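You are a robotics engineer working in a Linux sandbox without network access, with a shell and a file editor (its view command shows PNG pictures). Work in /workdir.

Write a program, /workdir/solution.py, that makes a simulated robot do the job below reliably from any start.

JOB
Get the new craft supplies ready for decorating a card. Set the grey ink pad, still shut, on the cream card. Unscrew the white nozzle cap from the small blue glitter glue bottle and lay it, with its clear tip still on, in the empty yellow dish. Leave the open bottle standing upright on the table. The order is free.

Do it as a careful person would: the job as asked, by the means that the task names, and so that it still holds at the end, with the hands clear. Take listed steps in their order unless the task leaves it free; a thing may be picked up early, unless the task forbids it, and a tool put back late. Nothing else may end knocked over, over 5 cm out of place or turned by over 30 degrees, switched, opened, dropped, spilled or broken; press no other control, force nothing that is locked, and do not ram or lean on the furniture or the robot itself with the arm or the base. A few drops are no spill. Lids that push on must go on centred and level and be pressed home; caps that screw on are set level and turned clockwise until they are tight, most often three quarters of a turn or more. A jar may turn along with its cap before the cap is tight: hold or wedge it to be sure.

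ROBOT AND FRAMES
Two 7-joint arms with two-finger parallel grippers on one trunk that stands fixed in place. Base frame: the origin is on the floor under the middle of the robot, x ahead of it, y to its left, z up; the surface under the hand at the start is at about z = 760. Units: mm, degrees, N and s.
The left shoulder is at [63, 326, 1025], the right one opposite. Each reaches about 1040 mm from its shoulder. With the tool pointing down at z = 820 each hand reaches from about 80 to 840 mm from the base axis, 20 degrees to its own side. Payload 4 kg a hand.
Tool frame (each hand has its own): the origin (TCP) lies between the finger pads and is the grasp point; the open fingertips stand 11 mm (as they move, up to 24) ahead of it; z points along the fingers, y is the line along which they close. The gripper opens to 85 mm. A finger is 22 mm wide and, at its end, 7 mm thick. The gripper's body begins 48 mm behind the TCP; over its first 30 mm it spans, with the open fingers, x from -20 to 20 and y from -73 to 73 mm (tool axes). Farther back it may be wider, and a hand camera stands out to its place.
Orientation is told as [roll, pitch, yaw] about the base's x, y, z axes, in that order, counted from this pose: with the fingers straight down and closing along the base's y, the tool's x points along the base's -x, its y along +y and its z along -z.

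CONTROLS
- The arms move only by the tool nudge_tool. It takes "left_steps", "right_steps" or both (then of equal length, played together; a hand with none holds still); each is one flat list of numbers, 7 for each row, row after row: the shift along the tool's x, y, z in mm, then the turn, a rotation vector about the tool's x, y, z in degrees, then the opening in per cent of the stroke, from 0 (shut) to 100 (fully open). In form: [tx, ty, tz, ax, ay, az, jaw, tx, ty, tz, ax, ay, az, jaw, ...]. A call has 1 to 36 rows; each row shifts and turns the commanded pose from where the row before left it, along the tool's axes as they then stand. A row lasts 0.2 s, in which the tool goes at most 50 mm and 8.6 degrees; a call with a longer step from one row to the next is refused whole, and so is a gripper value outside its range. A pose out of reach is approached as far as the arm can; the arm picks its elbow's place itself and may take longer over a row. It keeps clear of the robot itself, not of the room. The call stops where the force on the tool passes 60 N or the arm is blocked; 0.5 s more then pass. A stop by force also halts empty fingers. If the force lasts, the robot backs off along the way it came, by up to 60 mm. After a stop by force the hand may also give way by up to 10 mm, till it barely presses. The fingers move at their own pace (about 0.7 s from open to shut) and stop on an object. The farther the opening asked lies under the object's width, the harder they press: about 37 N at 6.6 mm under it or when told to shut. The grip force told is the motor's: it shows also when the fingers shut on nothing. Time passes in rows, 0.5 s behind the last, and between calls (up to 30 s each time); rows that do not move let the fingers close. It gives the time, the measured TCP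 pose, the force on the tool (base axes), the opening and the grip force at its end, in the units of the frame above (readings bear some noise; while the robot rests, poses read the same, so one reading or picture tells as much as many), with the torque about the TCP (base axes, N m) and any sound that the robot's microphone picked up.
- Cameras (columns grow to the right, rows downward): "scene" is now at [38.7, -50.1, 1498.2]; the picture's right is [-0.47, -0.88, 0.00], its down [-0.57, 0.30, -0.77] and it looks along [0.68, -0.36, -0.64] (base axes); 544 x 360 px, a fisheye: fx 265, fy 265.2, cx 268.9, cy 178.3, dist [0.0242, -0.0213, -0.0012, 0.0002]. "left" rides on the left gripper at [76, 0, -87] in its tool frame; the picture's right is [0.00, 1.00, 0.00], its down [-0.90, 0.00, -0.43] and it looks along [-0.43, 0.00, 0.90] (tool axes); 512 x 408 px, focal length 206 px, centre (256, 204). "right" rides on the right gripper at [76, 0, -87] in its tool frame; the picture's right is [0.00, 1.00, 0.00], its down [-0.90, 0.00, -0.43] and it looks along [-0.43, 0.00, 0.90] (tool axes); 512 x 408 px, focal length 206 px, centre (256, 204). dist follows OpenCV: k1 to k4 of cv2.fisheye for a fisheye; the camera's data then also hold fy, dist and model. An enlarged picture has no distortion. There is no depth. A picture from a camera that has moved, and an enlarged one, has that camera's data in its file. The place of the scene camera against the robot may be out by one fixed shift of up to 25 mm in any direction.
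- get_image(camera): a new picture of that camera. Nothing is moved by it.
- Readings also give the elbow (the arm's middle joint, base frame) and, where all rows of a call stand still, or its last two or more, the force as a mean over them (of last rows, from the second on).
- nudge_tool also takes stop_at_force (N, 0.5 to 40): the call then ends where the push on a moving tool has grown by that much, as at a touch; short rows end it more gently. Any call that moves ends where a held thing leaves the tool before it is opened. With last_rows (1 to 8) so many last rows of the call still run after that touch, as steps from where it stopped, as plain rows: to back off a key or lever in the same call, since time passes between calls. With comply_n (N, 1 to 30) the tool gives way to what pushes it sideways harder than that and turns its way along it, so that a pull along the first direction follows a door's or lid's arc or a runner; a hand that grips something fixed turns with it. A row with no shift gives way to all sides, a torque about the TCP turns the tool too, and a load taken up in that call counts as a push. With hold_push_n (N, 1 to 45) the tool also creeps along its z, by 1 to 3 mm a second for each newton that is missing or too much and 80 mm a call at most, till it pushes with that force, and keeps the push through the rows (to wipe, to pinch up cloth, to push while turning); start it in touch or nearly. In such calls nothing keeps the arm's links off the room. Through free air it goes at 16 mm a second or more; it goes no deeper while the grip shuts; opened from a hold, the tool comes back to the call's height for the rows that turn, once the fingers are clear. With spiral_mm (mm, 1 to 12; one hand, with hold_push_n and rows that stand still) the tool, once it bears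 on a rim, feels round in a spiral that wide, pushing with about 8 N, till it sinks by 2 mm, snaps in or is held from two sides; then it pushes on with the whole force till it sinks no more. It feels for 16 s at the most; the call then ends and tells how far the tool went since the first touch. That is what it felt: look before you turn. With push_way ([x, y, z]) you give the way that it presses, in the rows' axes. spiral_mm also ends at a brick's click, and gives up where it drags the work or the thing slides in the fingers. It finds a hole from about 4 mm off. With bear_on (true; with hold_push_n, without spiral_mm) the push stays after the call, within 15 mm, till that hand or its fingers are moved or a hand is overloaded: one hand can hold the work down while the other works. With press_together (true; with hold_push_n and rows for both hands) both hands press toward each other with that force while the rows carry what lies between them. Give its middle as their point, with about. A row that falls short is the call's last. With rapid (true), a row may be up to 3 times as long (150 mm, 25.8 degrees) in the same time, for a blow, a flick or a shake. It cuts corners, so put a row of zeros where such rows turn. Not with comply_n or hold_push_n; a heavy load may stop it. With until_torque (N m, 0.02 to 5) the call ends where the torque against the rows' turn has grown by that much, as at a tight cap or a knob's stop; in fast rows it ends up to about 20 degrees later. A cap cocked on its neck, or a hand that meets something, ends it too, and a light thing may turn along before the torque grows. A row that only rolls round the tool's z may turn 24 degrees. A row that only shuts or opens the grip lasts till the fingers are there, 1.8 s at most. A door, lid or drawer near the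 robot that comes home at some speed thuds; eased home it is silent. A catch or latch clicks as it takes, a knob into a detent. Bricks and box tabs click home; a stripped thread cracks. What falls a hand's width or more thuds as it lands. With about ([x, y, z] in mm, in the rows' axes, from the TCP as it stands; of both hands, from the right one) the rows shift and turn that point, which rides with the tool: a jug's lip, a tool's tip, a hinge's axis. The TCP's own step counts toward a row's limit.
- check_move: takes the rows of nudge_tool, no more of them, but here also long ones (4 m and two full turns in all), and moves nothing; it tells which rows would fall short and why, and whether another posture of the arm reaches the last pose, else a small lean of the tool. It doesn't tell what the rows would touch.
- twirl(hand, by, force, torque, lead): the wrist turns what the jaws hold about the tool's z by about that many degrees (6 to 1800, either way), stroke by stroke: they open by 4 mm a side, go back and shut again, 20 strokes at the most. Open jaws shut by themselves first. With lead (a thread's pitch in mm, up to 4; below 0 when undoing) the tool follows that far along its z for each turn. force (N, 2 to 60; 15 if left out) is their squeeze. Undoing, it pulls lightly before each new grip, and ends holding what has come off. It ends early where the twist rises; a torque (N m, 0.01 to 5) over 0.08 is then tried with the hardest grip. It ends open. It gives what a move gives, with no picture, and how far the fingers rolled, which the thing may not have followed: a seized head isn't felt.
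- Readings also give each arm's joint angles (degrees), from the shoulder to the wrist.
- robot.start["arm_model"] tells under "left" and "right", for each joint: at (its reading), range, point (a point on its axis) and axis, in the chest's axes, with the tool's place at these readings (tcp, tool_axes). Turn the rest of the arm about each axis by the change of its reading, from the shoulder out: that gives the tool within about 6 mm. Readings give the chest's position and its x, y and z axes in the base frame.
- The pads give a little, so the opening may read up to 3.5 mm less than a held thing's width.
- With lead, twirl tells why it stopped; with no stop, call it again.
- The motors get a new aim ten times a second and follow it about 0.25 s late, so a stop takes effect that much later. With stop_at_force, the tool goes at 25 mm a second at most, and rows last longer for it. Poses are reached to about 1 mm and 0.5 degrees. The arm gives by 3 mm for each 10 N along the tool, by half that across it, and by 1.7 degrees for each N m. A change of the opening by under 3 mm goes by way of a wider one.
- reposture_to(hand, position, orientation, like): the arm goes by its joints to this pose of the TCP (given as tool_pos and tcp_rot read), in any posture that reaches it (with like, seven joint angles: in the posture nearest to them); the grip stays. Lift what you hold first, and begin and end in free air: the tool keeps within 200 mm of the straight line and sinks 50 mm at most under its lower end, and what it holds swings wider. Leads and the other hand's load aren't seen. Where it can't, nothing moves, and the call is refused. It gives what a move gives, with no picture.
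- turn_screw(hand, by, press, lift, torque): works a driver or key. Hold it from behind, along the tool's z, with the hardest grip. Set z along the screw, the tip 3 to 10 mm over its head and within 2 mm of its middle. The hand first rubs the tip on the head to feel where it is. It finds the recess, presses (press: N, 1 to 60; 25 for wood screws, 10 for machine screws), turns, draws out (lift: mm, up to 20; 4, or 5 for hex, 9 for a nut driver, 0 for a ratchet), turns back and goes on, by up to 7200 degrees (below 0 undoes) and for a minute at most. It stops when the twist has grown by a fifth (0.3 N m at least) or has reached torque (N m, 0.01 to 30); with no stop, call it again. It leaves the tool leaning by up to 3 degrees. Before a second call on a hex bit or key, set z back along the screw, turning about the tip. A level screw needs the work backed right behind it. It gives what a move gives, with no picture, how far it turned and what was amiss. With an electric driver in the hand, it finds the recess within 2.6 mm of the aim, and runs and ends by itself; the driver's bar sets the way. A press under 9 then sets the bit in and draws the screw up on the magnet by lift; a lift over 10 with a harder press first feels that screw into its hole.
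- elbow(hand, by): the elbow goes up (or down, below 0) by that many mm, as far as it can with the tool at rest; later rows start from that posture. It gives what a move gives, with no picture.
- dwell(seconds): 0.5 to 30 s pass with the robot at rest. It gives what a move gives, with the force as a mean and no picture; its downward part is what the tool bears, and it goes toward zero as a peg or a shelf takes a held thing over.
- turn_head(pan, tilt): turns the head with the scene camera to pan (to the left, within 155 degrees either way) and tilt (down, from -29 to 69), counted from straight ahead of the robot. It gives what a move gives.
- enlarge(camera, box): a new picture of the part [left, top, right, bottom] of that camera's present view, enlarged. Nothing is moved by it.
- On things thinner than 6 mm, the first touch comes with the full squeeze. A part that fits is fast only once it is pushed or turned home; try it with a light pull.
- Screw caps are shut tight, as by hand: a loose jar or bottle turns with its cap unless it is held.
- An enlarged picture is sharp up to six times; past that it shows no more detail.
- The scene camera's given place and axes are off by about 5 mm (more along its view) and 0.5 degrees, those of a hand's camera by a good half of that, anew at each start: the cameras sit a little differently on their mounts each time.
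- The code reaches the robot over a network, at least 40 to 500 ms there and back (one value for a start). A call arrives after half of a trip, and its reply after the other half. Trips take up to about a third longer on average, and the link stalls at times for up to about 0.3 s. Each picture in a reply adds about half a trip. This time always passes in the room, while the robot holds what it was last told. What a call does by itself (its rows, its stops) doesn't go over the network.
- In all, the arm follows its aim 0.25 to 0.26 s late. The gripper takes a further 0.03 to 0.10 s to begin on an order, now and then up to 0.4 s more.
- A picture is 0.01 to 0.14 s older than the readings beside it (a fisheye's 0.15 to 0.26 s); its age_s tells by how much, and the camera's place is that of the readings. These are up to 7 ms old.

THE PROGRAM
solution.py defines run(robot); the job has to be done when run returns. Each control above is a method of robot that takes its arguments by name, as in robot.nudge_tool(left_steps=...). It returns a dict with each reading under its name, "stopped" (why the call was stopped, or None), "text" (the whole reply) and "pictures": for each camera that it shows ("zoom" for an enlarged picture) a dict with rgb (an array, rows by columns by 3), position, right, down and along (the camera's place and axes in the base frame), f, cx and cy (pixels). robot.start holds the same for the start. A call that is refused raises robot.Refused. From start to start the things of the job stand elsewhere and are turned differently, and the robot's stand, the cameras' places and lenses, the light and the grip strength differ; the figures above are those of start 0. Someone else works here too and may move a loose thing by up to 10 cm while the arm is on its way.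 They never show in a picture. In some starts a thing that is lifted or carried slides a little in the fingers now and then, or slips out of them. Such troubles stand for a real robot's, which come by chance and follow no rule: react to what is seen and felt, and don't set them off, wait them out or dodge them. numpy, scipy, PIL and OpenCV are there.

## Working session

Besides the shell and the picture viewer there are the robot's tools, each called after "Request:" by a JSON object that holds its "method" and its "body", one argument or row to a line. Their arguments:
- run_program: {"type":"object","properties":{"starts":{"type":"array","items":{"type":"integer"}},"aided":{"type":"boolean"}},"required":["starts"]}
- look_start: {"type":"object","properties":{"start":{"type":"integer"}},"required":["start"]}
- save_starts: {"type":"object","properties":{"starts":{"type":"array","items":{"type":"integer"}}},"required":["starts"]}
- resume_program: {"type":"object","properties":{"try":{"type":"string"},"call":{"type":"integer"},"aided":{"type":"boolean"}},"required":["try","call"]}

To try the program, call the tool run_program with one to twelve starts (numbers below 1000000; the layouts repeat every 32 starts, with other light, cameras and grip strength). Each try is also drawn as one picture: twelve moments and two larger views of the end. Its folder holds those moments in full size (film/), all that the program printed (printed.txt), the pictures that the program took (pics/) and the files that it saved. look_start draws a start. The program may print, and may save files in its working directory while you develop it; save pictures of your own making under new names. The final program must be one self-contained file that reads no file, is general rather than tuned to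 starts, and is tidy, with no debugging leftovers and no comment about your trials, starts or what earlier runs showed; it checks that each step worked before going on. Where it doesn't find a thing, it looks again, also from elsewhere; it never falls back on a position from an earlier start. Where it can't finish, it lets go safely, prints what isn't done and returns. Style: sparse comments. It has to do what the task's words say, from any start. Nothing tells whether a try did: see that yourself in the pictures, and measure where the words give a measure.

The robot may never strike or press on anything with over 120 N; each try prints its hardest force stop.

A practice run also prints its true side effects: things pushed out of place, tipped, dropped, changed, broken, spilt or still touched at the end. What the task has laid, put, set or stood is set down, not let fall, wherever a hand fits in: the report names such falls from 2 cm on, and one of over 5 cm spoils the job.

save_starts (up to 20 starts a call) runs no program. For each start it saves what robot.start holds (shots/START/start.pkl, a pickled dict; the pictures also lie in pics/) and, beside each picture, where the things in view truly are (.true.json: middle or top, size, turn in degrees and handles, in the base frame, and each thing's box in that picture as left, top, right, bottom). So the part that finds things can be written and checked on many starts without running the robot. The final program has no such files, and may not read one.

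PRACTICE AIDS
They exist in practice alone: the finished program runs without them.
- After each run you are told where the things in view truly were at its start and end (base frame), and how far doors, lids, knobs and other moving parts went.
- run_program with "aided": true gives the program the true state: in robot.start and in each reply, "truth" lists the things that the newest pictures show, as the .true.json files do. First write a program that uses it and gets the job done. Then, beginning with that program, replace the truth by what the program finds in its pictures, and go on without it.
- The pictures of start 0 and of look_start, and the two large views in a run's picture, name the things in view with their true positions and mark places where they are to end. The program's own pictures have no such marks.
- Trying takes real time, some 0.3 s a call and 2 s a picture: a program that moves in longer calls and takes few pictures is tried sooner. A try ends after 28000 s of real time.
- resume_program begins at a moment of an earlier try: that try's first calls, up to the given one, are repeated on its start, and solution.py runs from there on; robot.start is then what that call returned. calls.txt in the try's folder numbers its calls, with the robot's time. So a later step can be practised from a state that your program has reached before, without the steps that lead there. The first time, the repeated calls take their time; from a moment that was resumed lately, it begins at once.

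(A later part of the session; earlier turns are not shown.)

```bash
cd /workdir && cat src/c_hand.py src/d_scene.py
```

```text
# ---------------------------------------------------------------- hands

class Setback(Exception):
    """A step did not go as expected; the job goes on from a new look at the table."""


class Rig:
    """The robot and its latest readings."""

    def __init__(self, robot):
        self.robot, self.readings = robot, robot.start

    def call(self, control, **arguments):
        try:
            reply = getattr(self.robot, control)(**arguments)
        except self.robot.Refused as why:
            raise Setback(f"{control} was refused: {why}") from why
        if "left_tool_pos" in reply:
            self.readings = reply
        return reply


class Hand:
    def __init__(self, rig, side):
        self.rig, self.side = rig, side
        self.opening = STROKE
        self.shifts = []
        self.calibrate(rig.readings["pictures"][side])

    def read(self, name):
        return np.array(self.rig.readings[f"{self.side}_{name}"], float)

    @property
    def xyz(self):
        return self.read("tool_pos")

    @property
    def axes(self):
        return Rotation.from_euler("xyz", self.read("tcp_rot"), degrees=True).as_matrix() @ DOWN

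    @property
    def width(self):
        return float(self.read("width"))

    @property
    def percent(self):
        return 100 * self.opening / STROKE

    @property
    def pose(self):
        axes = self.axes
        heading = wrap(bearing(axes[:2, 1]) + 90)
        return make_pose(self.xyz, heading, np.degrees(np.arctan2(axes[:2, 2] @ unit(heading), -axes[2, 2])))

    def holds(self, width):
        if self.read("grasp_force") < 2:
            self.nudge([self.row()])
        return abs(self.width - width) < 4 and self.width > self.opening + 1.2

    def row(self, up=0.0, turn=0.0):
        """A step back along the fingers and a turn about them, anticlockwise as seen from the wrist."""
        return [0, 0, -up, 0, 0, -turn, self.percent]

    def rows(self, poses, pace):
        rows, last, xyz, axes = [], self.pose, self.xyz, self.axes
        for pose in poses:
            count = int(max(distance(pose[:3], last[:3]) / pace, distance(pose[3:], last[3:]) / 7)) + 1
            for step in np.linspace(last, pose, count + 1)[1:]:
                turned = tool_axes(step)
                turn = Rotation.from_matrix(axes.T @ turned).as_rotvec(degrees=True)
                rows.append([*axes.T @ (step[:3] - xyz), *turn, self.percent])
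                xyz, axes = step[:3], turned
            last = pose
        return rows

    def nudge(self, rows, **limits):
        """Plays the rows and tells why they were stopped, if they were."""
        for first in range(0, len(rows), 36):
            steps = {f"{self.side}_steps": np.ravel(rows[first:first + 36]).tolist()}
            stopped = self.rig.call("nudge_tool", **steps, **limits)["stopped"]
            if stopped:
                return stopped
        return None

    def feel(self, pose, force, pace=4):
        """Moves toward the pose and tells whether a touch ended the move."""
        return bool(self.nudge(self.rows([pose], pace), stop_at_force=force))

    def go(self, *poses, pace=40, **limits):
        stopped = self.nudge(self.rows(poses, pace), **limits)
        if stopped or distance(self.xyz, poses[-1][:3]) > 15 or distance(self.pose[3:], poses[-1][3:]) > 6:
            raise Setback(f"the {self.side} hand did not get there: {stopped or 'out of reach'}")

    def creep(self, pose):
        """A guarded move that ends precisely."""
        for _ in range(3):
            self.go(pose, pace=5, stop_at_force=7)
            if distance(self.xyz, pose[:3]) < 1:
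                break

    def grip(self, opening):
        self.opening = float(np.clip(opening, 0, STROKE))
        self.nudge([self.row()])

    def take_posture(self, pose, joints):
        orientation = Rotation.from_matrix(tool_axes(pose) @ DOWN).as_euler("xyz", degrees=True)
        self.rig.call("reposture_to", hand=self.side, position=pose[:3].tolist(),
                      orientation=orientation.tolist(), like=joints)
        if distance(self.xyz, pose[:3]) > 15:
            raise Setback(f"the {self.side} arm did not take its posture")

    def calibrate(self, picture):
        if self.width > STROKE - 1:
            shift = camera_shift(View({**picture, **CAMERA_MOUNT}))
            if shift is not None:
                self.shifts.append(shift)

    def look(self):
        picture = self.rig.call("get_image", camera=self.side)["pictures"][self.side]
        self.calibrate(picture)
        view = View(picture, self.axes @ np.median(self.shifts or [np.zeros(3)], 0))
        for box in finger_boxes(self.width):
            view.hide(self.xyz + corners(box) @ self.axes.T)
        return view


# ---------------------------------------------------------------- the table as a whole

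MAP_STEP = 4.0
MAP = square(AREA_MIDDLE, AREA_HALF, MAP_STEP)


def merge(sightings, radius):
    """One thing for each group of sightings at one place, the best supported first."""
    groups = []
    for thing in sorted(sightings, key=lambda t: -t.score):
        group = next((g for g in groups if distance(g[0].xy, thing.xy) < radius), None)
        if group:
            group.append(thing)
        else:
            groups.append([thing])
    things = []
    for group in groups:
        good = [t.xy for t in group if t.score > 0.8 * group[0].score]
        things.append(group[0]._replace(xy=np.median(good, 0), score=sum(t.score for t in group),
                                        tint=min(t.tint for t in group)))
    return sorted(things, key=lambda t: -t.score)


def relative(points, thing):
    return (points - thing.xy) @ spin(thing.yaw)


def off_median(values):
    return values - np.median(values) if values.size else values


def lookup(image, points):
    cells = np.clip(np.rint((points[..., :2] - MAP[0, 0]) / MAP_STEP), 0, len(image) - 1).astype(int)
    return image[cells[..., 1], cells[..., 0]]


def carve(views, bare):
    """How high things may stand: what is left after carving away every sight of a bare surface."""
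    levels = (0, 12, 24, 38, 55, 75, 100)
    height, solid = np.zeros(MAP.shape[:2], np.float32), np.ones(MAP.shape[:2], np.uint8)
    for low, high in zip(levels, levels[1:]):
        for view, mask in zip(views, bare):
            solid &= view.top(np.uint8(mask), MAP, TABLE + low) == 0
        height[solid > 0] = high
    return height * cv2.medianBlur(np.uint8(height > 0), 3)


class Scene:
    """What a set of views shows of the job's things and of what stands round them."""

    def __init__(self):
        self.views = []
        self.tipped_pad = self.cap = None
        self.seen = {"card": [], "dish": [], "pad": [], "capped": [], "open": []}

    def add(self, view):
        self.views.append(view)
        self.seen["card"] += find_cards(view)
        self.seen["dish"] += find_dishes(view)
        self.seen["pad"] += find_pads(view)
        for xy in bottle_spots(view):
            for state, bottle in zip(("capped", "open"), fit_bottle(view, xy)):
                if bottle.score > 0.3:
                    self.seen[state].append(bottle)

    def identify(self):
        wood = [is_wood(view.rgb) & (view.seen > 0) for view in self.views]
        covered = cv2.blur(np.float32(carve(self.views, wood) > 0), (13, 13))
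        cards, dishes = ([t for t in merge(self.seen[name], 40) if t.score > 0.7 and lookup(covered, t.xy) > 0.8]
                         for name in ("card", "dish"))
        self.cards = sorted((card for card in cards if card.score > 0.3 * cards[0].score), key=lambda t: -t.tint)
        self.card = next((card for card in self.cards if card.tint > PINK), None)
        self.dish = dishes[0] if dishes else None
        self.pads = merge(self.seen["pad"], 20)
        self.pad = next((pad for pad in self.pads if pad.tint < GREEN), None)
        capped, opened = (next(iter(merge(self.seen[state], 20)), None) for state in ("capped", "open"))
        self.bottle = max(filter(None, (capped, opened)), key=lambda t: t.score, default=None)
        self.capped = bool(capped) and self.bottle is capped
        self.clutter = carve(self.views, [mask | self.known_surfaces(view) for view, mask in zip(self.views, wood)])
        shown = sum(view.top(np.float32(view.seen), MAP, TABLE) for view in self.views)
        self.marked = cv2.blur(sum(self.marks(view, MAP) for view in self.views) / np.maximum(shown, 1), (3, 3))

    def known_surfaces(self, view):
        pixels = np.dstack(np.meshgrid(*map(np.arange, view.seen.shape[::-1])))
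        mask = np.zeros(view.seen.shape, bool)
        for card in self.cards:
            mask |= in_card(relative(view.on_plane(pixels, TABLE), card), -8) & ~is_dark(view.rgb)
        if self.dish:
            for z in (0, DISH_HEIGHT):
                mask |= in_dish(relative(view.on_plane(pixels, TABLE + z), self.dish), -8)
        return mask & (view.seen > 0)

    def marks(self, view, grid):
        """From 0 to 1, how far each place differs in hue from the table, card or dish round it."""
        rgb, seen = view.top(view.rgb, grid, TABLE), view.top(view.seen, grid, TABLE) > 0
        pale, blue = paleness(rgb), blueness(rgb)
        table, marks = seen.copy(), np.zeros(seen.shape, np.float32)
        if self.dish:
            rim = view.on_plane(view.grid_pixels(grid, TABLE), TABLE + DISH_HEIGHT)
            area = table & in_dish(relative(rim, self.dish), -5)
            table &= ~area
            marks[area] = 6 * (off_median(blue[area]) - 0.12)
        for card in self.cards:
            area = table & in_card(relative(grid, card), -5)
            table &= ~area
            _, g, b = rgb[area].T + 1
            bluer, darker = off_median(blue[area]), -off_median(np.log(g))
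            grey = np.minimum(12 * (darker - 0.05), 30 * (off_median(b / g) + 0.025))
            marks[area] = np.max([grey, 25 * (bluer - 0.02), 8 * np.minimum(-bluer - 0.16, pale[area] - 0.25)], 0)
        window = int(40 / distance(grid[0, 0], grid[0, 1])) * 2 + 1
        ground = cv2.medianBlur(np.uint8(255 * np.where(table, pale, np.median(pale))), window) / 255
        marks[table] = 8 * (pale - ground - 0.07)[table]
        return np.clip(marks, 0, 1)

    def novelties(self, before, near):
        """Places where something stands that was not there before, the likeliest first."""
        new = self.marked - cv2.dilate(before.marked, disc(1))
        on_table = cv2.blur(np.float32(self.clutter == 0), (25, 25)) > 0.3
        rank = np.where(on_table & (new > 0.25), new - np.linalg.norm(MAP - near, axis=-1) / 600, -9)
        rank -= np.clip(1.5 - self.gap(MAP) / 26, 0, 1)
        return [MAP[at] for at in peaks(np.float32(rank), 40 / MAP_STEP, 4) if rank[at] > -9]

    def gap(self, points):
        """The distance to the nearest upright pad or bottle."""
        places = [thing.xy for thing in self.pads + [self.bottle] if thing] or [np.inf]
        return np.min([np.linalg.norm(points - xy, axis=-1) for xy in places], 0)

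    def obstacles(self, without=None):
        """Heights of all but one thing, widened by a sloping margin."""
        height = self.clutter.copy()
        small = [(pad, np.divide(PAD_SIZE, 2), PAD_HEIGHT) for pad in self.pads]
        small += [(thing, thing.shape.points[:, :2].max(0), thing.shape.points[:, 2].max())
                  for thing in (self.tipped_pad, self.cap) if thing]
        if self.bottle:
            small.append((self.bottle, BOTTLE_WIDTH / 2, BOTTLE_HEIGHT))
        for thing, half, _ in small:
            height[(np.abs(relative(MAP, thing)) < half + 10).all(-1)] = 0
        for thing, half, top in small:
            if thing is not without:
                height[(np.abs(relative(MAP, thing)) < half).all(-1)] = top
        if self.dish:
            local = relative(MAP, self.dish)
            height[in_dish(local) & ~in_dish(local, 14)] = DISH_HEIGHT
        wider = [cv2.dilate(height, disc(cells)) * share for cells, share in ((1, 1.0), (3, 0.7), (5, 0.35))]
        return np.max(wider, 0)

    def taken(self, obstacles):
        """Where the table is not bare."""
        return np.any([obstacles > 0] + [in_card(relative(MAP, card), -20) for card in self.cards], 0)

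    def floor(self, xy):
        return TABLE + DISH_FLOOR * bool(self.dish and in_dish(relative(xy, self.dish), 16))

    def lies_in_dish(self, thing):
        return bool(thing) and self.floor(thing.xy) > TABLE

    def pad_on_card(self):
        return bool(self.pad and self.card and in_card(relative(self.pad.xy, self.card), 22)
                    and not self.lies_in_dish(self.pad))


def lowest_flight(obstacles, path, points):
    """The least height of the TCP at which the points pass over all obstacles along the path."""
    heights = lookup(obstacles, np.reshape(path, (-1, 1, 2)) + points[:, :2])
    return TABLE + np.where(heights > 0, heights - points[:, 2], -np.inf).max()


def intrusion(obstacles, width, poses):
    """How deep a hand would dip into obstacles at these poses."""
    points = underside(round(width), *np.rint(poses[0][3:]))
    return max(0, *(lowest_flight(obstacles, pose[:2], points) + 2 - pose[2] for pose in poses))


def line(start, end):
    return np.linspace(start, end, int(distance(start[:2], end[:2]) / 10) + 2)


def plan_grasp(thing, obstacles, goal):
    def cost(grip):
        heading = wrap(thing.yaw + grip.turn)
        pick, place = (grasp_pose(xy, grip.width, heading, grip.lean) for xy in (thing.xy, goal))
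        if abs(heading) > 110 or not in_reach("left", pick, shifted(pick, back=80)):
            return np.inf
        return (intrusion(obstacles, grip.width + 20, [shifted(pick, back=back) for back in (0, 20, 40, 80)])
                + 0.1 * abs(grip.lean - 8) + 0.03 * abs(heading + 25) - 0.1 * grip.width
                - 8 * (grip.lean != grip.last_lean) + 20 * (not in_reach("left", shifted(place, up=CARRY_HEIGHT))))

    best = min(thing.shape.grips, key=cost)
    if cost(best) == np.inf:
        raise Setback("the thing to pick up is out of reach")
    return best


def plan_free_spot(obstacles, taken, near, width):
    """A bare spot near by and a heading, at which the hand has room to swing."""
    def cost(option):
        spot, heading = option
        poses = [grasp_pose(spot + 10 * unit(heading), width, heading, lean) for lean in SWING]
        return (sum(intrusion(obstacles, width + 20, [pose]) for pose in poses) + 0.02 * distance(spot, near)
                + 100 * (not in_reach("left", *(shifted(pose, back=90) for pose in poses)) or spot[0] < 400))

    spots = [spot for spot in square(near, 300, 20).reshape(-1, 2) if not lookup(taken, square(spot, 24, 8)).any()]
    return min(product(spots or [near], (-55, -80, -30)), key=cost)


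def plan_hold(scene, obstacles):
    """From which side to hold the bottle, and a bare spot for it that the left hand reaches."""
    here, options = scene.bottle.xy, []
    taken = grow(scene.taken(obstacles), 2)
    spots = [spot for spot in square(here, 220, 20).reshape(-1, 2) if in_reach("left", cap_pose(spot, 0, up=30))]
    spots = sorted((spot for spot in spots if not lookup(taken, spot) or distance(spot, here) < 1),
                   key=lambda spot: distance(spot, here))[:30]
    for heading in range(-10, 81, 10):
        approach = intrusion(obstacles, 52, [hold_pose(here, heading, away) for away in (0, 15, 30, 60)])
        for spot in spots:
            if in_reach("right", hold_pose(here, heading), hold_pose(spot, heading)):
                slide = intrusion(obstacles, 24, line(hold_pose(here, heading), hold_pose(spot, heading)))
                leave = intrusion(obstacles, 52, [hold_pose(spot, heading, away) for away in (0, 15, 30, 60)])
                moved = distance(spot, here)
                cost = approach + slide + leave + 0.04 * abs(heading - 25) + 0.04 * moved + (moved > 1)
                options.append((cost, heading, *spot))
    if not options:
        raise Setback("the bottle is out of reach")
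    best = min(options)
    return best[1], np.array(best[2:])


def plan_route(obstacles, taken, start, goal, points):
    """A place to pass and a height that together keep a carried thing low and over the bare table."""
    options, taken = [], grow(taken, 3)
    shoulder = goal[:3] + to_shoulder("left", goal)
    for via in square((start[:2] + goal[:2]) / 2, 240, 40).reshape(-1, 2):
        path = np.vstack([line(start[:2], via), line(via, goal[:2])])
        z = max(lowest_flight(obstacles, path, points) + 8, goal[2])
        stretch = np.hypot(np.linalg.norm(path - shoulder[:2], axis=1), z - shoulder[2])
        beyond = (stretch < WRIST_NEAR + 10) | (stretch > WRIST_FAR)
        options.append((z + 0.4 * len(path) + 0.6 * lookup(taken, path).sum() + 50 * beyond.sum(), z, *via))
    best = min(options)
    return np.array(best[2:]), best[1]


def plan_spot_on_card(obstacles, card, pose_at, width):
    """Near the card's middle, where the pad and the opening fingers have room."""
    def cost(spot):
        pose = pose_at(spot)
        crowded = lookup(obstacles, square(spot, 24, 8)).max()
        return (intrusion(obstacles, width + 16, [pose]) + crowded + 0.1 * distance(spot, card.xy)
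                + 100 * (not in_reach("left", shifted(pose, up=CARRY_HEIGHT))))

    return min(square(card.xy, 18, 6, card.yaw).reshape(-1, 2), key=cost)
```

```bash
cd /workdir && cat src/e_job.py
```

```text
# ---------------------------------------------------------------- the job

LOOKOUTS = [make_pose((450, 270, 1010)), make_pose((430, -70, 1010)), make_pose((610, -70, 1010), 0, 22),
            make_pose((520, 100, 1010), 0, 10), make_pose((610, 250, 1010), 0, 22)]
MORE_LOOKOUTS = [make_pose((x, y, 930), 0, lean) for x, y, lean in
                 ((700, 160, 25), (680, -60, 30), (540, -120, 10), (540, 60, 0), (400, -120, 0), (380, 80, 0),
                  (380, 280, 0), (540, 300, 0))]
LEFT_WAIT, RIGHT_WAIT = make_pose((520, 330, 1010)), make_pose((640, -350, 1030), 10, 65)
POSTURES = {"left": [-10, 20, -30, 95, 10, 70, -25], "right": [-10, 25, -15, 125, 0, -35, 5]}
TRAVEL_HEIGHT = TABLE + 180

# What the left hand holds: its width, its hull in the tool frame, the heading and lean to set it down with,
# and the heights of all else.
Load = namedtuple("Load", "width points angles obstacles")


def recheck_bottle(view, xy):
    found = fit_bottle(view, xy)[0]
    capped, opened = fit_bottle(view, found.xy, 0.5, 3)
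    if capped.score < max(0.3, opened.score) or distance(found.xy, xy) > 12:
        raise Setback("no capped bottle stands where it was")
    return capped.xy


def recheck_flat(view, thing, finder):
    found = [t for t in finder(view, thing.xy, 220) if distance(t.xy, thing.xy) < 130 and t.tint > PINK]
    return max(found, key=lambda t: t.score, default=None)


class Job:
    def __init__(self, robot):
        rig = Rig(robot)
        self.left, self.right = Hand(rig, "left"), Hand(rig, "right")
        self.ready = set()
        self.scene = self.first_scene = self.load = self.let_go_at = None
        self.quarter_turns, self.cap_off = 0, False

    # ---- looking

    def get_ready(self):
        for hand, pose in ((self.right, RIGHT_WAIT), (self.left, LOOKOUTS[0])):
            if hand.side not in self.ready:
                try:
                    hand.take_posture(pose, POSTURES[hand.side])
                except Setback:
                    hand.go(shifted(hand.pose, (20, np.sign(pose[1]) * 60), up=20))
                    raise
                self.ready.add(hand.side)

    def survey(self):
        self.travel(LOOKOUTS[0])
        if np.abs(self.left.read("joint angles") - POSTURES["left"]).max() > 40:
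            self.left.take_posture(LOOKOUTS[0], POSTURES["left"])
        scene = Scene()
        self.look_from(scene, LOOKOUTS)
        self.scene, self.first_scene = scene, self.first_scene or scene
        if self.let_go_at is not None and not scene.pad:
            scene.tipped_pad = self.search(PAD_TIPPED)
        if not ((scene.pad or scene.tipped_pad) and scene.card and scene.dish and scene.bottle):
            self.look_from(scene, MORE_LOOKOUTS)
        if scene.card and not scene.pad_on_card() and scene.cards[-1].tint > scene.card.tint + PINK:
            self.look_from(scene, [make_pose((*card.xy - (50, 0), TRAVEL_HEIGHT - 30), 0, 15) for card in scene.cards])
        if self.cap_off:
            scene.cap = self.search([CAP_STANDING, CAP_LYING])

    def look_from(self, scene, poses):
        for pose in poses:
            if in_reach("left", pose):
                self.travel(pose)
                scene.add(self.left.look())
        scene.identify()

    def look_round(self, spot):
        """Close views of a spot from three sides."""
        obstacles, views = self.scene.obstacles(), []
        for offset in ((-20, 60), (-100, 0), (-20, -60)):
            poses = (make_pose((*spot + offset, TABLE + 100), -10, lean) for lean in (0, 15, 30))
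            pose = next((pose for pose in poses if in_reach("left", pose) and pose[0] > 200), None)
            if pose is not None:
                self.travel(shifted(pose, up=intrusion(obstacles, STROKE, [shifted(pose, up=-15)])))
                views.append(self.left.look())
        return views

    def search(self, shapes):
        """Looks closely at what is new on the table, until something has one of the shapes."""
        for spot in self.scene.novelties(self.first_scene, self.let_go_at):
            views, thing = self.look_round(spot), Thing(spot, 0, 0)
            for _ in range(2 if len(views) > 1 else 0):
                thing = fit_shapes(views, self.scene, thing.xy, shapes, range(0, 360, 10))
            if thing.score > 0.45 and self.scene.gap(thing.xy) > 20:
                return thing
        return None

    def recheck(self, thing):
        view = self.left.look()
        if thing.shape is PAD_UPRIGHT:
            found = fit_pad(view, thing.xy)
            good = found.score > 0.55 and found.tint < GREEN and abs(wrap(found.yaw - thing.yaw)) < 15
        else:
            found = fit_shapes([view], self.scene, thing.xy, [thing.shape], [thing.yaw])
            good = found.score > 0.25
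        if not good or distance(found.xy, thing.xy) > 12:
            raise Setback("the thing to pick up is not where it was")
        return found

    # ---- getting about

    def travel(self, pose):
        self.left.go(*(raised("left", p, TRAVEL_HEIGHT) for p in (self.left.pose, pose)), pose)

    def stand_back(self):
        """Leaves both hands empty and clear, with nothing let fall."""
        left, right = self.left, self.right
        right_at_work = "right" in self.ready and distance(right.xyz, RIGHT_WAIT[:3]) > 20
        if self.load and left.holds(self.load.width):
            if right_at_work:
                self.part_hands()
            self.put_aside()
        else:
            if self.load:
                self.load, self.let_go_at = None, left.xyz[:2]
            if left.xyz[2] < TABLE + 90:
                if left.read("grasp_force") > 2:
                    left.grip(left.width + 14)
                left.feel(shifted(left.pose, back=15), 10)
                left.nudge(left.rows([shifted(left.pose, back=70)], 30))
            if right_at_work:
                self.travel(LEFT_WAIT)
                self.release_bottle()
        left.grip(STROKE)

    # ---- carrying with the left hand

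    def pick(self, thing, goal):
        left, obstacles = self.left, self.scene.obstacles(without=thing)
        grip = plan_grasp(thing, obstacles, goal)
        base = self.scene.floor(thing.xy)

        def grasp(back=0.0):
            return shifted(grasp_pose(thing.xy, grip.width, wrap(thing.yaw + grip.turn), grip.lean, base), back=back)

        left.grip(grip.width + 20)
        self.travel(grasp(back=80))
        thing = self.recheck(thing)
        left.go(grasp(back=45), pace=15)
        left.creep(grasp())
        if thing.shape is PAD_UPRIGHT:
            thing = self.recheck(thing)
            left.creep(grasp())
        self.take(grip.width, placed(thing.shape, thing.xy, thing.yaw, base), (grasp()[3], grip.last_lean), obstacles)

    def take(self, width, hull, angles, obstacles):
        self.left.grip(width - GENTLE)
        self.load = Load(width, (hull - self.left.xyz) @ self.left.axes, angles, obstacles)
        self.check_load()

    def check_load(self):
        if not self.left.holds(self.load.width):
            raise Setback(f"the fingers, {self.left.width:.0f} mm apart, have no hold of the thing")

    def load_hull(self):
        """The load's hull from the TCP, in base axes, as it is to be set down."""
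        return self.load.points @ tool_axes(make_pose((0, 0, 0), *self.load.angles)).T

    def rest_pose(self, xy, base=TABLE):
        """Where the left hand is when its load rests at xy."""
        hull = self.load_hull()
        return make_pose((*xy - hull[:, :2].mean(0), base - hull[:, 2].min()), *self.load.angles)

    def carry(self, rest):
        start, goal, obstacles = self.left.pose, shifted(rest, up=CARRY_HEIGHT), self.load.obstacles
        heading, lean = goal[3], (start[4] + goal[4]) / 2
        points = np.vstack([underside(round(self.load.width), round(heading), round(lean)), self.load_hull()])
        if not in_reach("left", goal):
            raise Setback("the place is out of reach")
        via, z = plan_route(obstacles, self.scene.taken(obstacles), start, make_pose(goal[:3], heading, lean), points)
        way = [make_pose((*xy, z), heading, lean) for xy in (start[:2], via, goal[:2])]
        self.left.go(shifted(start, up=z - start[2]), *way, shifted(goal, up=z - goal[2]), pace=14)
        self.check_load()

    def deliver(self, target, finder, rest_at):
        """Carries the load to a card or dish, following it if it has been moved, and sets it down."""
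        ahead = unit(self.load.angles[0])
        for attempt in range(4):
            for back in (50, 150, -60):
                lookout = shifted(rest_at(target), -back * ahead)
                if in_reach("left", shifted(lookout, up=CARRY_HEIGHT)):
                    self.carry(lookout)
                    found = recheck_flat(self.left.look(), target, finder)
                    if found:
                        break
            else:
                break
            steady, target = attempt > 0 and distance(found.xy, target.xy) < 8, found
            self.carry(rest_at(target))
            found = recheck_flat(self.left.look(), target, finder)
            if distance(found.xy, target.xy) < 15 if found else steady:
                return self.set_down(rest_at(target))
        raise Setback("the place to set it down is not where it was")

    def set_down(self, rest):
        left = self.left
        for force in (3, 5, 8):
            self.check_load()
            touched = left.feel(shifted(rest, up=-8), force, pace=3)
            if left.xyz[2] < rest[2] + 7:
                break
            if not touched:
                raise Setback("the left hand does not get down to the place")
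        left.grip(self.load.width + 16)
        self.load, self.let_go_at = None, left.xyz[:2]
        left.go(shifted(left.pose, back=80), pace=20)

    def put_aside(self):
        left, load = self.left, self.load
        spot, heading = plan_free_spot(load.obstacles, self.scene.taken(load.obstacles), left.xyz[:2], load.width)
        self.load = load._replace(angles=(heading, load.angles[1]))
        rest = self.rest_pose(spot)
        try:
            self.carry(rest)
        except Setback:
            self.load = load._replace(angles=left.pose[3:])
            rest = self.rest_pose(left.xyz[:2] + self.load_hull()[:, :2].mean(0))
        self.set_down(rest)

    def shift(self, thing):
        """Moves a thing to a free spot; a tipped one is turned onto its next face, if there is room for that."""
        self.pick(thing, thing.xy)
        self.put_aside()

    # ---- the ink pad

    def move_pad(self):
        def rest_at(card):
            return self.rest_pose(plan_spot_on_card(self.load.obstacles, card, self.rest_pose, self.load.width))

        self.pick(self.scene.pad, self.scene.card.xy)
        self.deliver(self.scene.card, find_cards, rest_at)

    # ---- the bottle and its cap

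    def open_bottle(self):
        scene, right = self.scene, self.right
        xy = scene.bottle.xy
        heading, spot = plan_hold(scene, scene.obstacles(without=scene.bottle))
        self.travel(LEFT_WAIT)
        for away in (150, 60):
            right.go(hold_pose(xy, heading, away))
            xy = recheck_bottle(right.look(), xy)
        right.grip(52)
        right.go(hold_pose(xy, heading, 40), pace=10)
        xy = self.take_bottle(xy, heading)
        if distance(spot, scene.bottle.xy) > 1:
            right.go(shifted(right.pose, up=3), shifted(hold_pose(spot, heading), up=3), pace=10)
            right.feel(shifted(right.pose, up=-10), 3, pace=2)
            right.grip(52)
            xy = self.take_bottle(spot, heading)
        scene.bottle = scene.bottle._replace(xy=xy)
        self.unscrew(xy, heading)
        self.part_hands()
        self.lay_cap()

    def take_bottle(self, xy, heading):
        right = self.right
        right.creep(hold_pose(xy, heading))
        xy = recheck_bottle(right.look(), xy)
        right.creep(hold_pose(xy, heading))
        right.grip(BOTTLE_WIDTH - FIRM)
        if not right.holds(BOTTLE_WIDTH):
            raise Setback("the right hand has no hold of the bottle")
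        return xy

    def unscrew(self, xy, heading):
        """Turns the cap a quarter at a time, for a full turn and then until a light pull lifts it off."""
        left = self.left
        left.grip(40)
        above = cap_pose(xy, heading, up=45)
        left.go(shifted(above, 110 * unit(heading + 110), up=50), shifted(above, 30 * unit(heading + 110)), above)
        xy = recheck_bottle(left.look(), xy)
        left.grip(32)
        left.go(cap_pose(xy, heading - 45, up=40))
        rise = THREAD_PITCH / 4
        for _ in range(10):
            up = min(self.quarter_turns, 4) * rise
            left.creep(cap_pose(xy, heading - 45, up))
            left.grip(CAP_WIDTH - FIRM)
            if not (left.holds(CAP_WIDTH) and self.right.holds(BOTTLE_WIDTH)):
                raise Setback("the hands have no hold of the cap and the bottle")
            if left.nudge([left.row(up=rise / 10, turn=9)] * 10):
                raise Setback("the hand met something while it turned the cap")
            self.quarter_turns += 1
            if self.quarter_turns >= 4 and self.pull_cap():
                self.cap_off = True
                foot = left.xyz[2] - 1.5 - fingertip(CAP_WIDTH)
                return self.take(CAP_WIDTH, placed(CAP_STANDING, left.xyz[:2], 0, foot), (-20, 0), self.scene.obstacles())
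            left.grip(32)
            left.go(cap_pose(xy, heading - 45, up + rise))
        raise Setback("the cap does not come off")

    def pull_cap(self):
        """Lifts the cap in short steps, and gives way again if the thread still holds it."""
        left, start = self.left, self.left.pose
        for _ in range(4):
            left.nudge([left.row(up=5)] + [left.row()] * 4)
            if (self.right.read("ft_force")[2] - left.read("ft_force")[2]) / 2 > 2.5:
                left.go(start, pace=4)
                return False
        return True

    def part_hands(self):
        self.left.go(shifted(self.left.pose, SIDESTEP * unit(self.right.pose[3] + 90)), pace=8)
        self.release_bottle()

    def release_bottle(self):
        right = self.right
        if right.xyz[2] < TABLE + 60:
            if right.holds(BOTTLE_WIDTH):
                right.feel(shifted(right.pose, up=-8), 3, pace=2)
            right.grip(52)
            right.go(shifted(right.pose, -60 * unit(right.pose[3]), up=60), pace=15)
        pose = right.pose
        right.go(shifted(pose, -80 * unit(pose[3] + 30), up=max(TRAVEL_HEIGHT + 20 - pose[2], 0)), RIGHT_WAIT)
        right.grip(STROKE)

    def fetch_cap(self):
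        self.pick(self.scene.cap, self.scene.cap.xy)
        self.load = self.load._replace(angles=(-20, max(self.load.angles[1] - 22, 0)))
        self.lay_cap()

    def lay_cap(self):
        self.check_load()
        self.deliver(self.scene.dish, find_dishes, lambda dish: self.rest_pose(dish.xy, TABLE + DISH_FLOOR))

    # ---- what is left

    def open_steps(self):
        """What is not done, each with the step that would do it, if its things have been found."""
        scene, steps = self.scene, {}
        cap, pad = scene.cap, scene.pad
        shut = not self.cap_off or scene.capped and not cap
        if cap and pad and distance(cap.xy, pad.xy) < 55 and not scene.lies_in_dish(cap):
            steps["the cap lies against the ink pad"] = partial(self.shift, pad)
        if cap and cap.shape is CAP_LYING:
            steps["the cap has tipped over"] = partial(self.shift, cap)
        elif not shut and not scene.lies_in_dish(cap):
            steps["the cap is not in the yellow dish"] = cap and scene.dish and self.fetch_cap
        if scene.tipped_pad and not pad:
            steps["the grey ink pad has tipped over"] = partial(self.shift, scene.tipped_pad)
        elif not scene.pad_on_card():
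            steps["the grey ink pad is not on the cream card"] = pad and scene.card and self.move_pad
        if shut:
            steps["the cap is not off the bottle"] = scene.bottle and scene.dish and self.open_bottle
        if not scene.bottle:
            steps["the bottle is not seen standing upright"] = None
        return steps


def run(robot):
    job, tries = Job(robot), Counter()
    missing = {"the table was not looked over": None}
    for _ in range(24):
        try:
            job.get_ready()
            job.stand_back()
            job.survey()
            missing = job.open_steps()
            # Where no step can be taken, the table gets one more look.
            name = next((name for name, step in missing.items() if step and tries[name] < 6), None)
            if name is None and (not missing or tries[None]):
                break
            tries[name] += 1
            if name:
                missing[name]()
        except Setback as why:
            print(f"Setback: {why}.")
    with suppress(Setback):
        job.stand_back()
    print("Not done: " + "; ".join(missing) + "." if missing else "Done.")
```

```bash
cd /workdir && cat tmp/dev.py tmp/exp3.py build.sh; cat runs/021_start53/printed.txt | head -20; wc -l runs/021_start53/dev.txt; grep -n "open_bottle\|release_bottle" runs/021_start53/dev.txt | head -30 | cut -c1-330
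```

```text
# ---- development log
import pickle, inspect, traceback
_LOG = open("dev.txt", "w")
_call, _look, _survey = Rig.call, Hand.look, Job.survey
_STATE = dict(n=0, views=[], truth={})
_KEEP = ("ink pad", "ink pad lid", "card blank", "glitter glue bottle", "sorting dish", "nozzle cap")
def _f(a): return ",".join("%.1f" % x for x in np.ravel(a))
def _logged(self, control, **k):
    where = ">".join(f.function for f in inspect.stack()[1:6][::-1] if not f.function.startswith(("_", "<", "nudge", "run", "go", "call")))
    reply = _call(self, control, **k)
    _STATE["n"] += 1
    side = k.get("camera") or k.get("hand") or ("left" if "left_steps" in k else "right")
    r = self.readings
    text = f"{_STATE['n']} {where} {side[0]}"
    if control != "get_image":
        text += f" t{r['time']} p {_f(r[side + '_tool_pos'])} r {_f(r[side + '_tcp_rot'])} F {_f(r[side + '_ft_force'])} T {r[side + '_wrist_torque'][2]} w {r[side + '_width']} g {r[side + '_grasp_force']} J {[round(j) for j in r[side + '_joint angles']]}"
        if "unscrew" in where: text += f" | R {_f(r['right_tool_pos'])} F {_f(r['right_ft_force'])}"
        if reply.get("stopped"): text += " STOP " + reply["stopped"][8:75].replace("the force on the tool changed by as much as was", "touch")
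        text += "".join(" SOUND " + l for l in reply["text"].split("\n") if "sound" in l.lower() or "heard" in l.lower())
    for t in reply.get("truth", []):
        if t["name"] in _KEEP or "tip" in t["name"]:
            c = np.array([*t.get("centre", t.get("top")), (t.get('tilt') or 0) / 5], float)
            old = _STATE["truth"].setdefault(t["name"], [])
            if not any(np.linalg.norm(c - o) < 3 for o in old):
                old.append(c)
                text += f" [{t['name']} {c[:3].astype(int).tolist()} y{t.get('yaw')} t{t.get('tilt')}]"
    _STATE["last"] = reply.get("truth")
    print(text, file=_LOG, flush=True)
    return reply
def _looked(self):
    v = _look(self)
    where = ">".join(f.function for f in inspect.stack()[1:3][::-1])
    with open("views.pkl", "ab") as f:
        pickle.dump(v.__dict__ | dict(rgb=np.uint8(v.rgb), n=_STATE["n"], where=where, truth=_STATE["last"], pose=self.pose), f)
    return v
def _surveyed(self):
    _survey(self); s = self.scene
    text = "SCENE " + " ".join(f"{k}={t and (_f(t.xy), round(float(t.yaw)), round(float(t.score), 2), round(float(t.tint), 3))}" for k in ("pad", "card", "dish", "bottle", "cap", "tipped_pad") for t in [getattr(s, k, None)]) + f" capped={s.capped} views={len(s.views)}"
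    print(text, file=_LOG, flush=True)
def _setback(self, *a):
    Exception.__init__(self, *a)
    print("SETBACK", *a, file=_LOG, flush=True)
Rig.call, Hand.look, Job.survey, Setback.__init__ = _logged, _looked, _surveyed, _setback

_fit_shapes = fit_shapes
def fit_shapes(views, marks, near, shapes, yaws):
    t = _fit_shapes(views, marks, near, shapes, yaws)
    print("FIT", len(views), "near", _f(near), "->", _f(t.xy), round(float(t.yaw)), round(float(t.score), 2), [i for i, s in enumerate(PAD_TIPPED + [CAP_STANDING, CAP_LYING]) if s is t.shape], file=_LOG, flush=True)
    return t

# dev: stale positions, as if things had been moved after the survey
_survey2 = Job.survey
def _stale(self):
    _survey2(self)
    s = self.scene
    rng = _STATE.setdefault("rng", np.random.default_rng(int(s.dish.xy[0])))
    k = _STATE["k"] = _STATE.get("k", -1) + 1
    name = {0: "pad", 1: "card", 2: "bottle", 3: "dish"}.get(k)
    if name:
        thing = getattr(s, name)
        for _ in range(99):
            xy = thing.xy + rng.uniform(70, 100) * unit(rng.uniform(0, 360))
            if not lookup(s.clutter, square(xy, 30, 10)).any() and 260 < xy[0] < 790: break
        print("stale", name, (xy - thing.xy).round())
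        moved = thing._replace(xy=xy)
        setattr(s, name, moved)
        if name == "pad": s.pads = [moved if p is thing else p for p in s.pads]
Job.survey = _stale
#!/bin/sh
cd /workdir && cat src/[a-e]_*.py "$@" > solution.py && python -c "import ast;ast.parse(open('solution.py').read())" && wc -l solution.py
stale pad [-84. -33.]
Setback: the thing to pick up is not where it was.
stale card [-1. 81.]
stale bottle [-29. -79.]
Setback: the right hand did not get there: out of reach.
Setback: the right hand did not get there: out of reach.
Setback: the right hand did not get there: out of reach.
Setback: the right hand did not get there: out of reach.
Setback: the right hand did not get there: out of reach.
Setback: the right hand did not get there: out of reach.
Setback: the right hand did not get there: out of reach.
Setback: the right hand did not get there: out of reach.
Setback: the right hand did not get there: out of reach.
Setback: the right hand did not get there: out of reach.
Setback: the right hand did not get there: out of reach.
Setback: the right hand did not get there: out of reach.
Setback: the right hand did not get there: out of reach.
Setback: the right hand did not get there: out of reach.
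Setback: the right hand did not get there: out of reach.
Setback: the right hand did not get there: out of reach.
132 runs/021_start53/dev.txt
64:60 open_bottle>travel l t135.6 p 519.2,329.1,1013.0 r -0.2,0.1,180.0 F -0.4,-0.3,-0.2 T -0.05 w 85.0 g 0.1 J [-16, 24, -23, 84, 10, 74, -9]
65:61 open_bottle r t138.1 p 557.4,-206.9,974.8 r 0.3,67.7,-169.5 F 0.1,-0.1,0.3 T -0.05 w 85.2 g 0.1 J [-23, 42, -59, 145, -28, -72, 38]
68:63 stand_back>release_bottle r t140.7 p 556.5,-208.2,974.4 r 0.0,67.7,-169.6 F 0.3,0.1,0.8 T -0.03 w 85.2 g 0.1 J [-27, 48, -68, 145, -31, -77, 47]
71:65 stand_back>release_bottle r t143.2 p 555.8,-209.0,975.1 r 0.1,67.6,-169.9 F -0.1,0.2,0.7 T 0.03 w 85.2 g 0.2 J [-30, 57, -78, 145, -35, -84, 56]
74:67 stand_back>release_bottle r t145.6 p 555.8,-209.6,975.2 r 0.0,67.6,-170.0 F 0.0,-0.2,0.0 T 0.02 w 85.2 g 0.2 J [-30, 65, -86, 145, -36, -91, 65]
77:69 stand_back>release_bottle r t147.8 p 555.2,-210.6,975.4 r 0.1,67.6,-169.9 F 0.4,0.0,-0.2 T 0.0 w 85.2 g 0.0 J [-31, 65, -85, 145, -36, -91, 65]
80:71 stand_back>release_bottle r t149.9 p 554.6,-211.2,975.4 r 0.1,67.6,-170.0 F -0.2,0.9,0.1 T -0.01 w 85.2 g 0.0 J [-31, 65, -86, 145, -36, -91, 65]
83:73 stand_back>release_bottle r t152.1 p 554.7,-212.5,976.3 r 0.0,67.0,-170.1 F 0.0,-0.7,1.0 T 0.0 w 85.2 g 0.0 J [-31, 64, -86, 145, -38, -89, 64]
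86:75 stand_back>release_bottle r t154.2 p 553.9,-213.0,976.2 r -0.1,66.9,-170.1 F 0.1,-0.1,-0.1 T 0.01 w 85.2 g 0.2 J [-32, 64, -86, 145, -38, -89, 65]
89:77 stand_back>release_bottle r t156.4 p 553.8,-214.3,977.0 r 0.0,67.0,-170.1 F -0.9,-0.1,0.3 T -0.01 w 85.2 g 0.2 J [-32, 63, -85, 145, -38, -88, 64]
92:79 stand_back>release_bottle r t158.5 p 553.0,-215.1,977.5 r 0.6,66.6,-169.4 F -0.2,-0.1,-0.5 T -0.01 w 85.2 g 0.0 J [-32, 62, -86, 145, -38, -88, 64]
95:81 stand_back>release_bottle r t160.7 p 552.2,-216.3,977.5 r 0.7,66.5,-169.4 F -0.3,-0.4,-1.1 T -0.04 w 85.2 g 0.0 J [-32, 62, -86, 145, -38, -88, 64]
98:83 stand_back>release_bottle r t162.8 p 551.6,-218.1,977.9 r -0.2,66.2,-170.3 F 0.0,-0.2,0.5 T 0.0 w 85.2 g 0.1 J [-33, 62, -86, 145, -39, -86, 64]
101:85 stand_back>release_bottle r t165.0 p 550.9,-218.5,978.3 r -0.2,66.3,-170.2 F 0.5,0.6,-0.1 T 0.03 w 85.2 g 0.1 J [-33, 60, -85, 145, -39, -86, 63]
104:87 stand_back>release_bottle r t167.1 p 550.3,-220.2,979.4 r 0.6,65.9,-169.6 F -0.2,0.6,-0.6 T -0.01 w 85.2 g 0.2 J [-34, 60, -86, 145, -40, -85, 63]
107:89 stand_back>release_bottle r t169.3 p 549.6,-221.0,979.4 r 0.6,65.9,-169.6 F 0.0,0.0,0.0 T -0.01 w 85.2 g 0.1 J [-34, 60, -86, 145, -40, -85, 63]
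110:91 stand_back>release_bottle r t171.4 p 549.7,-222.5,980.5 r 0.6,65.9,-169.6 F 0.5,0.2,0.4 T -0.02 w 85.2 g 0.1 J [-34, 59, -85, 145, -39, -84, 62]
113:93 stand_back>release_bottle r t173.6 p 548.2,-223.4,981.1 r 0.4,65.4,-170.1 F -0.2,0.6,0.4 T 0.03 w 85.2 g 0.0 J [-34, 58, -85, 145, -41, -83, 62]
116:95 stand_back>release_bottle r t175.7 p 547.6,-224.1,980.9 r 0.4,65.4,-170.1 F -0.4,0.4,-0.3 T 0.0 w 85.2 g 0.1 J [-35, 58, -85, 145, -41, -83, 62]
119:97 stand_back>release_bottle r t177.9 p 547.7,-225.8,982.0 r 0.4,65.3,-170.0 F 0.6,-0.3,0.4 T 0.03 w 85.2 g 0.0 J [-35, 57, -85, 145, -40, -82, 62]
122:99 stand_back>release_bottle r t180.0 p 547.1,-226.2,982.2 r 0.3,64.7,-170.2 F 0.9,0.5,-0.1 T -0.04 w 85.2 g 0.0 J [-36, 56, -86, 145, -42, -81, 62]
125:101 stand_back>release_bottle r t182.2 p 546.1,-227.2,982.8 r 0.3,64.7,-170.2 F -1.1,0.3,-0.1 T 0.01 w 85.2 g 0.1 J [-36, 56, -86, 145, -42, -81, 62]
128:103 stand_back>release_bottle r t184.4 p 545.9,-229.1,982.6 r 0.3,64.7,-170.2 F -0.2,0.6,-0.1 T -0.02 w 85.2 g 0.0 J [-36, 56, -85, 145, -42, -80, 62]
131:105 stand_back>release_bottle r t186.5 p 544.8,-230.1,983.4 r 0.3,64.7,-170.2 F -0.2,0.0,0.1 T -0.02 w 85.2 g 0.0 J [-37, 55, -85, 145, -41, -79, 61]
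```

```bash
cd /workdir && grep -n "open_bottle\|release_bottle" runs/021_start54/dev.txt | head -14 | cut -c1-330; echo; grep -n "identify\|cards" runs/017_start40/dev.txt | head -10 | cut -c1-600
```

```text
61:57 open_bottle>travel l t146.2 p 517.6,328.5,1011.2 r 0.3,0.3,179.9 F -0.4,0.7,-0.2 T 0.04 w 85.0 g 0.2 J [-19, 24, -28, 85, 12, 73, -10] [card blank [665, 340, 760] y-94.0 t0]
62:58 open_bottle r t148.7 p 559.9,-119.1,935.6 r 0.6,69.9,-169.3 F -0.4,1.2,-0.1 T -0.02 w 85.1 g 0.2 J [18, 42, -26, 140, -32, -77, 16]
63:59 open_bottle>look r
66:61 stand_back>release_bottle r t153.0 p 536.9,-139.6,946.0 r -0.6,69.8,-170.6 F 0.2,-0.2,-0.6 T 0.03 w 85.1 g 0.1 J [6, 45, -42, 145, -34, -86, 24]
69:63 stand_back>release_bottle r t155.8 p 536.8,-140.0,946.3 r -0.6,69.9,-170.7 F 1.0,1.0,1.1 T 0.03 w 85.1 g 0.1 J [1, 49, -50, 145, -35, -90, 30]
72:65 stand_back>release_bottle r t158.7 p 535.5,-141.1,947.0 r -0.6,69.8,-170.6 F 0.7,0.4,0.0 T 0.04 w 85.1 g 0.0 J [-4, 55, -60, 145, -36, -96, 37]
75:67 stand_back>release_bottle r t161.7 p 535.1,-141.5,946.6 r -0.6,69.8,-170.6 F -0.7,-0.1,-0.1 T 0.01 w 85.1 g 0.1 J [-8, 64, -71, 145, -35, -104, 48]
78:69 stand_back>release_bottle r t165.0 p 534.9,-141.9,947.0 r -0.5,69.8,-170.5 F -0.2,0.2,0.0 T 0.02 w 85.1 g 0.0 J [-10, 77, -84, 145, -33, -115, 62]
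81:71 stand_back>release_bottle r t167.8 p 535.0,-141.9,947.2 r -0.5,69.8,-170.6 F 0.9,0.4,-0.8 T 0.02 w 85.1 g 0.0 J [-10, 78, -84, 145, -33, -115, 63]
84:73 stand_back>release_bottle r t170.4 p 533.8,-143.0,948.1 r -0.6,69.7,-171.1 F -0.3,0.1,-0.7 T 0.03 w 85.1 g 0.1 J [-10, 80, -86, 145, -33, -118, 65]
87:75 stand_back>release_bottle r t173.2 p 533.8,-142.9,948.0 r -0.5,69.8,-171.1 F -0.9,-0.6,-0.4 T 0.01 w 85.1 g 0.1 J [-10, 80, -86, 145, -33, -118, 65]
90:77 stand_back>release_bottle r t175.9 p 532.6,-143.1,948.3 r -0.6,69.8,-171.1 F 0.3,0.1,0.7 T 0.01 w 85.1 g 0.0 J [-10, 80, -86, 145, -33, -118, 65]
93:79 stand_back>release_bottle r t178.5 p 533.0,-144.3,949.1 r 0.8,69.2,-169.9 F 0.4,-0.8,-0.2 T -0.01 w 85.1 g 0.0 J [-10, 79, -87, 145, -34, -117, 65]
96:81 stand_back>release_bottle r t181.1 p 531.5,-144.2,949.0 r 0.7,69.2,-169.8 F 0.8,-0.5,0.7 T 0.01 w 85.1 g 0.0 J [-10, 79, -87, 145, -34, -118, 65]
```

```bash
cd /workdir && grep -n "SCENE\|SETBACK" runs/017_start40/dev.txt | head -5 | cut -c1-400; ls runs/017_start40 runs/017_start40/pics | head -40; cat tmp/t9.py; cat tmp/t8.py
```

```text
15:SCENE pad=('731.0,32.5', 252, 2.42, 0.001) card=('715.0,391.0', 84, 1.85, -0.001) dish=('464.0,98.0', 0, 2.48, 0.11) bottle=('789.7,54.9', 0, 1.26, 0.0) cap=None tipped_pad=None capped=True views=5
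50:SCENE pad=('718.2,391.0', 252, 1.71, 0.002) card=('482.0,-10.0', 54, 4.16, -0.001) dish=('464.0,98.0', 0, 3.34, 0.108) bottle=('789.6,52.6', 0, 1.3, 0.0) cap=None tipped_pad=None capped=True views=5
81:SCENE pad=('489.0,-14.8', 252, 3.26, 0.018) card=('482.0,-10.0', 54, 4.17, -0.0) dish=('464.0,98.0', 0, 3.01, 0.116) bottle=('789.8,52.1', 0, 1.26, 0.0) cap=None tipped_pad=None capped=True views=5
156:SETBACK the place is out of reach
182:SCENE pad=('488.8,-14.8', 252, 3.17, 0.006) card=('482.0,-10.0', 54, 4.14, -0.0) dish=('464.0,98.0', 0, 3.33, 0.109) bottle=('692.1,52.0', 0, 1.52, 0.0) cap=('499.0,226.0', 100, 0.87, 0.0) tipped_pad=None capped=False views=5
runs/017_start40:
calls.txt
dev.txt
film
film.png
pics
printed.txt
solution.py
views.pkl

runs/017_start40/pics:
000_left.json
000_left.png
000_right.json
000_right.png
000_scene.json
000_scene.png
008_left.json
008_left.png
011_left.json
011_left.png
013_left.json
013_left.png
016_left.json
016_left.png
018_left.json
018_left.png
022_left.json
022_left.png
028_left.json
028_left.png
034_left.json
034_left.png
036_left.json
036_left.png
039_left.json
039_left.png
041_left.json
041_left.png
050_left.json
exec(open('/workdir/tmp/sv.py').read())
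def scenes(d):
    out=[];last=None
    for v in load_log(d):
        if 'look_from' in v.where:
            if last is None or v.n-last>3: out.append([])
            out[-1].append(v);last=v.n
    return out
def mk(vs):
    s=Scene()
    for v in vs[:5]: s.add(v)
    s.identify();return s
if __name__=='__main__':
  ims=[]
  for d in sys.argv[1:]:
    S=scenes(d);a,b=mk(S[0]),mk(S[-1])
    diff=b.marked-cv2.dilate(a.marked,disc(1))
    known=[t for t in b.pads+[b.bottle] if t]
    P=[(MAP[at],diff[at]) for at in peaks(diff,8,9) if all(distance(MAP[at],t.xy)>28 for t in known)][:3]
    print(d[5:],'dish',b.dish.xy,[(tuple(int(x) for x in p),round(float(s),2),round(fit_shapes(b.views,b.marks,p,[CAP_STANDING],[0]).score,2)) for p,s in P])
    im=np.dstack([b.clutter*0,a.marked*255,b.marked*255])
    ims.append(cv2.resize(np.uint8(im).transpose(1,0,2)[::-1,::-1][30:,20:-20],None,fx=2,fy=2,interpolation=cv2.INTER_NEAREST))
  sheet(ims[:6],3)
exec(open('/workdir/tmp/sv.py').read())
ST={}
for d in sorted(glob.glob('runs/01[235]_*')):
    W=world(num(d))
    V=[v for v in load_log(d) if 'look_from' in v.where or 'deliver' in v.where][:17]
    for v in V:
        for c in find_cards(v):
            k=min((k for k in W if k!='card_yaw'),key=lambda k:distance(W[k][:2],c.xy));k=k if distance(W[k][:2],c.xy)<25 else 'doily' if distance(c.xy-W['bottle'][:2],(100,-40))<50 else '?'
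            ST.setdefault(k,[]).append((c.score,c.tint))
for k in sorted(ST):
    a=np.array(ST[k]);print(k,len(a),' | '.join('%.3f %.3f %.3f %.3f %.3f'%tuple(np.percentile(c,[0,5,50,95,100])) for c in a.T))
```

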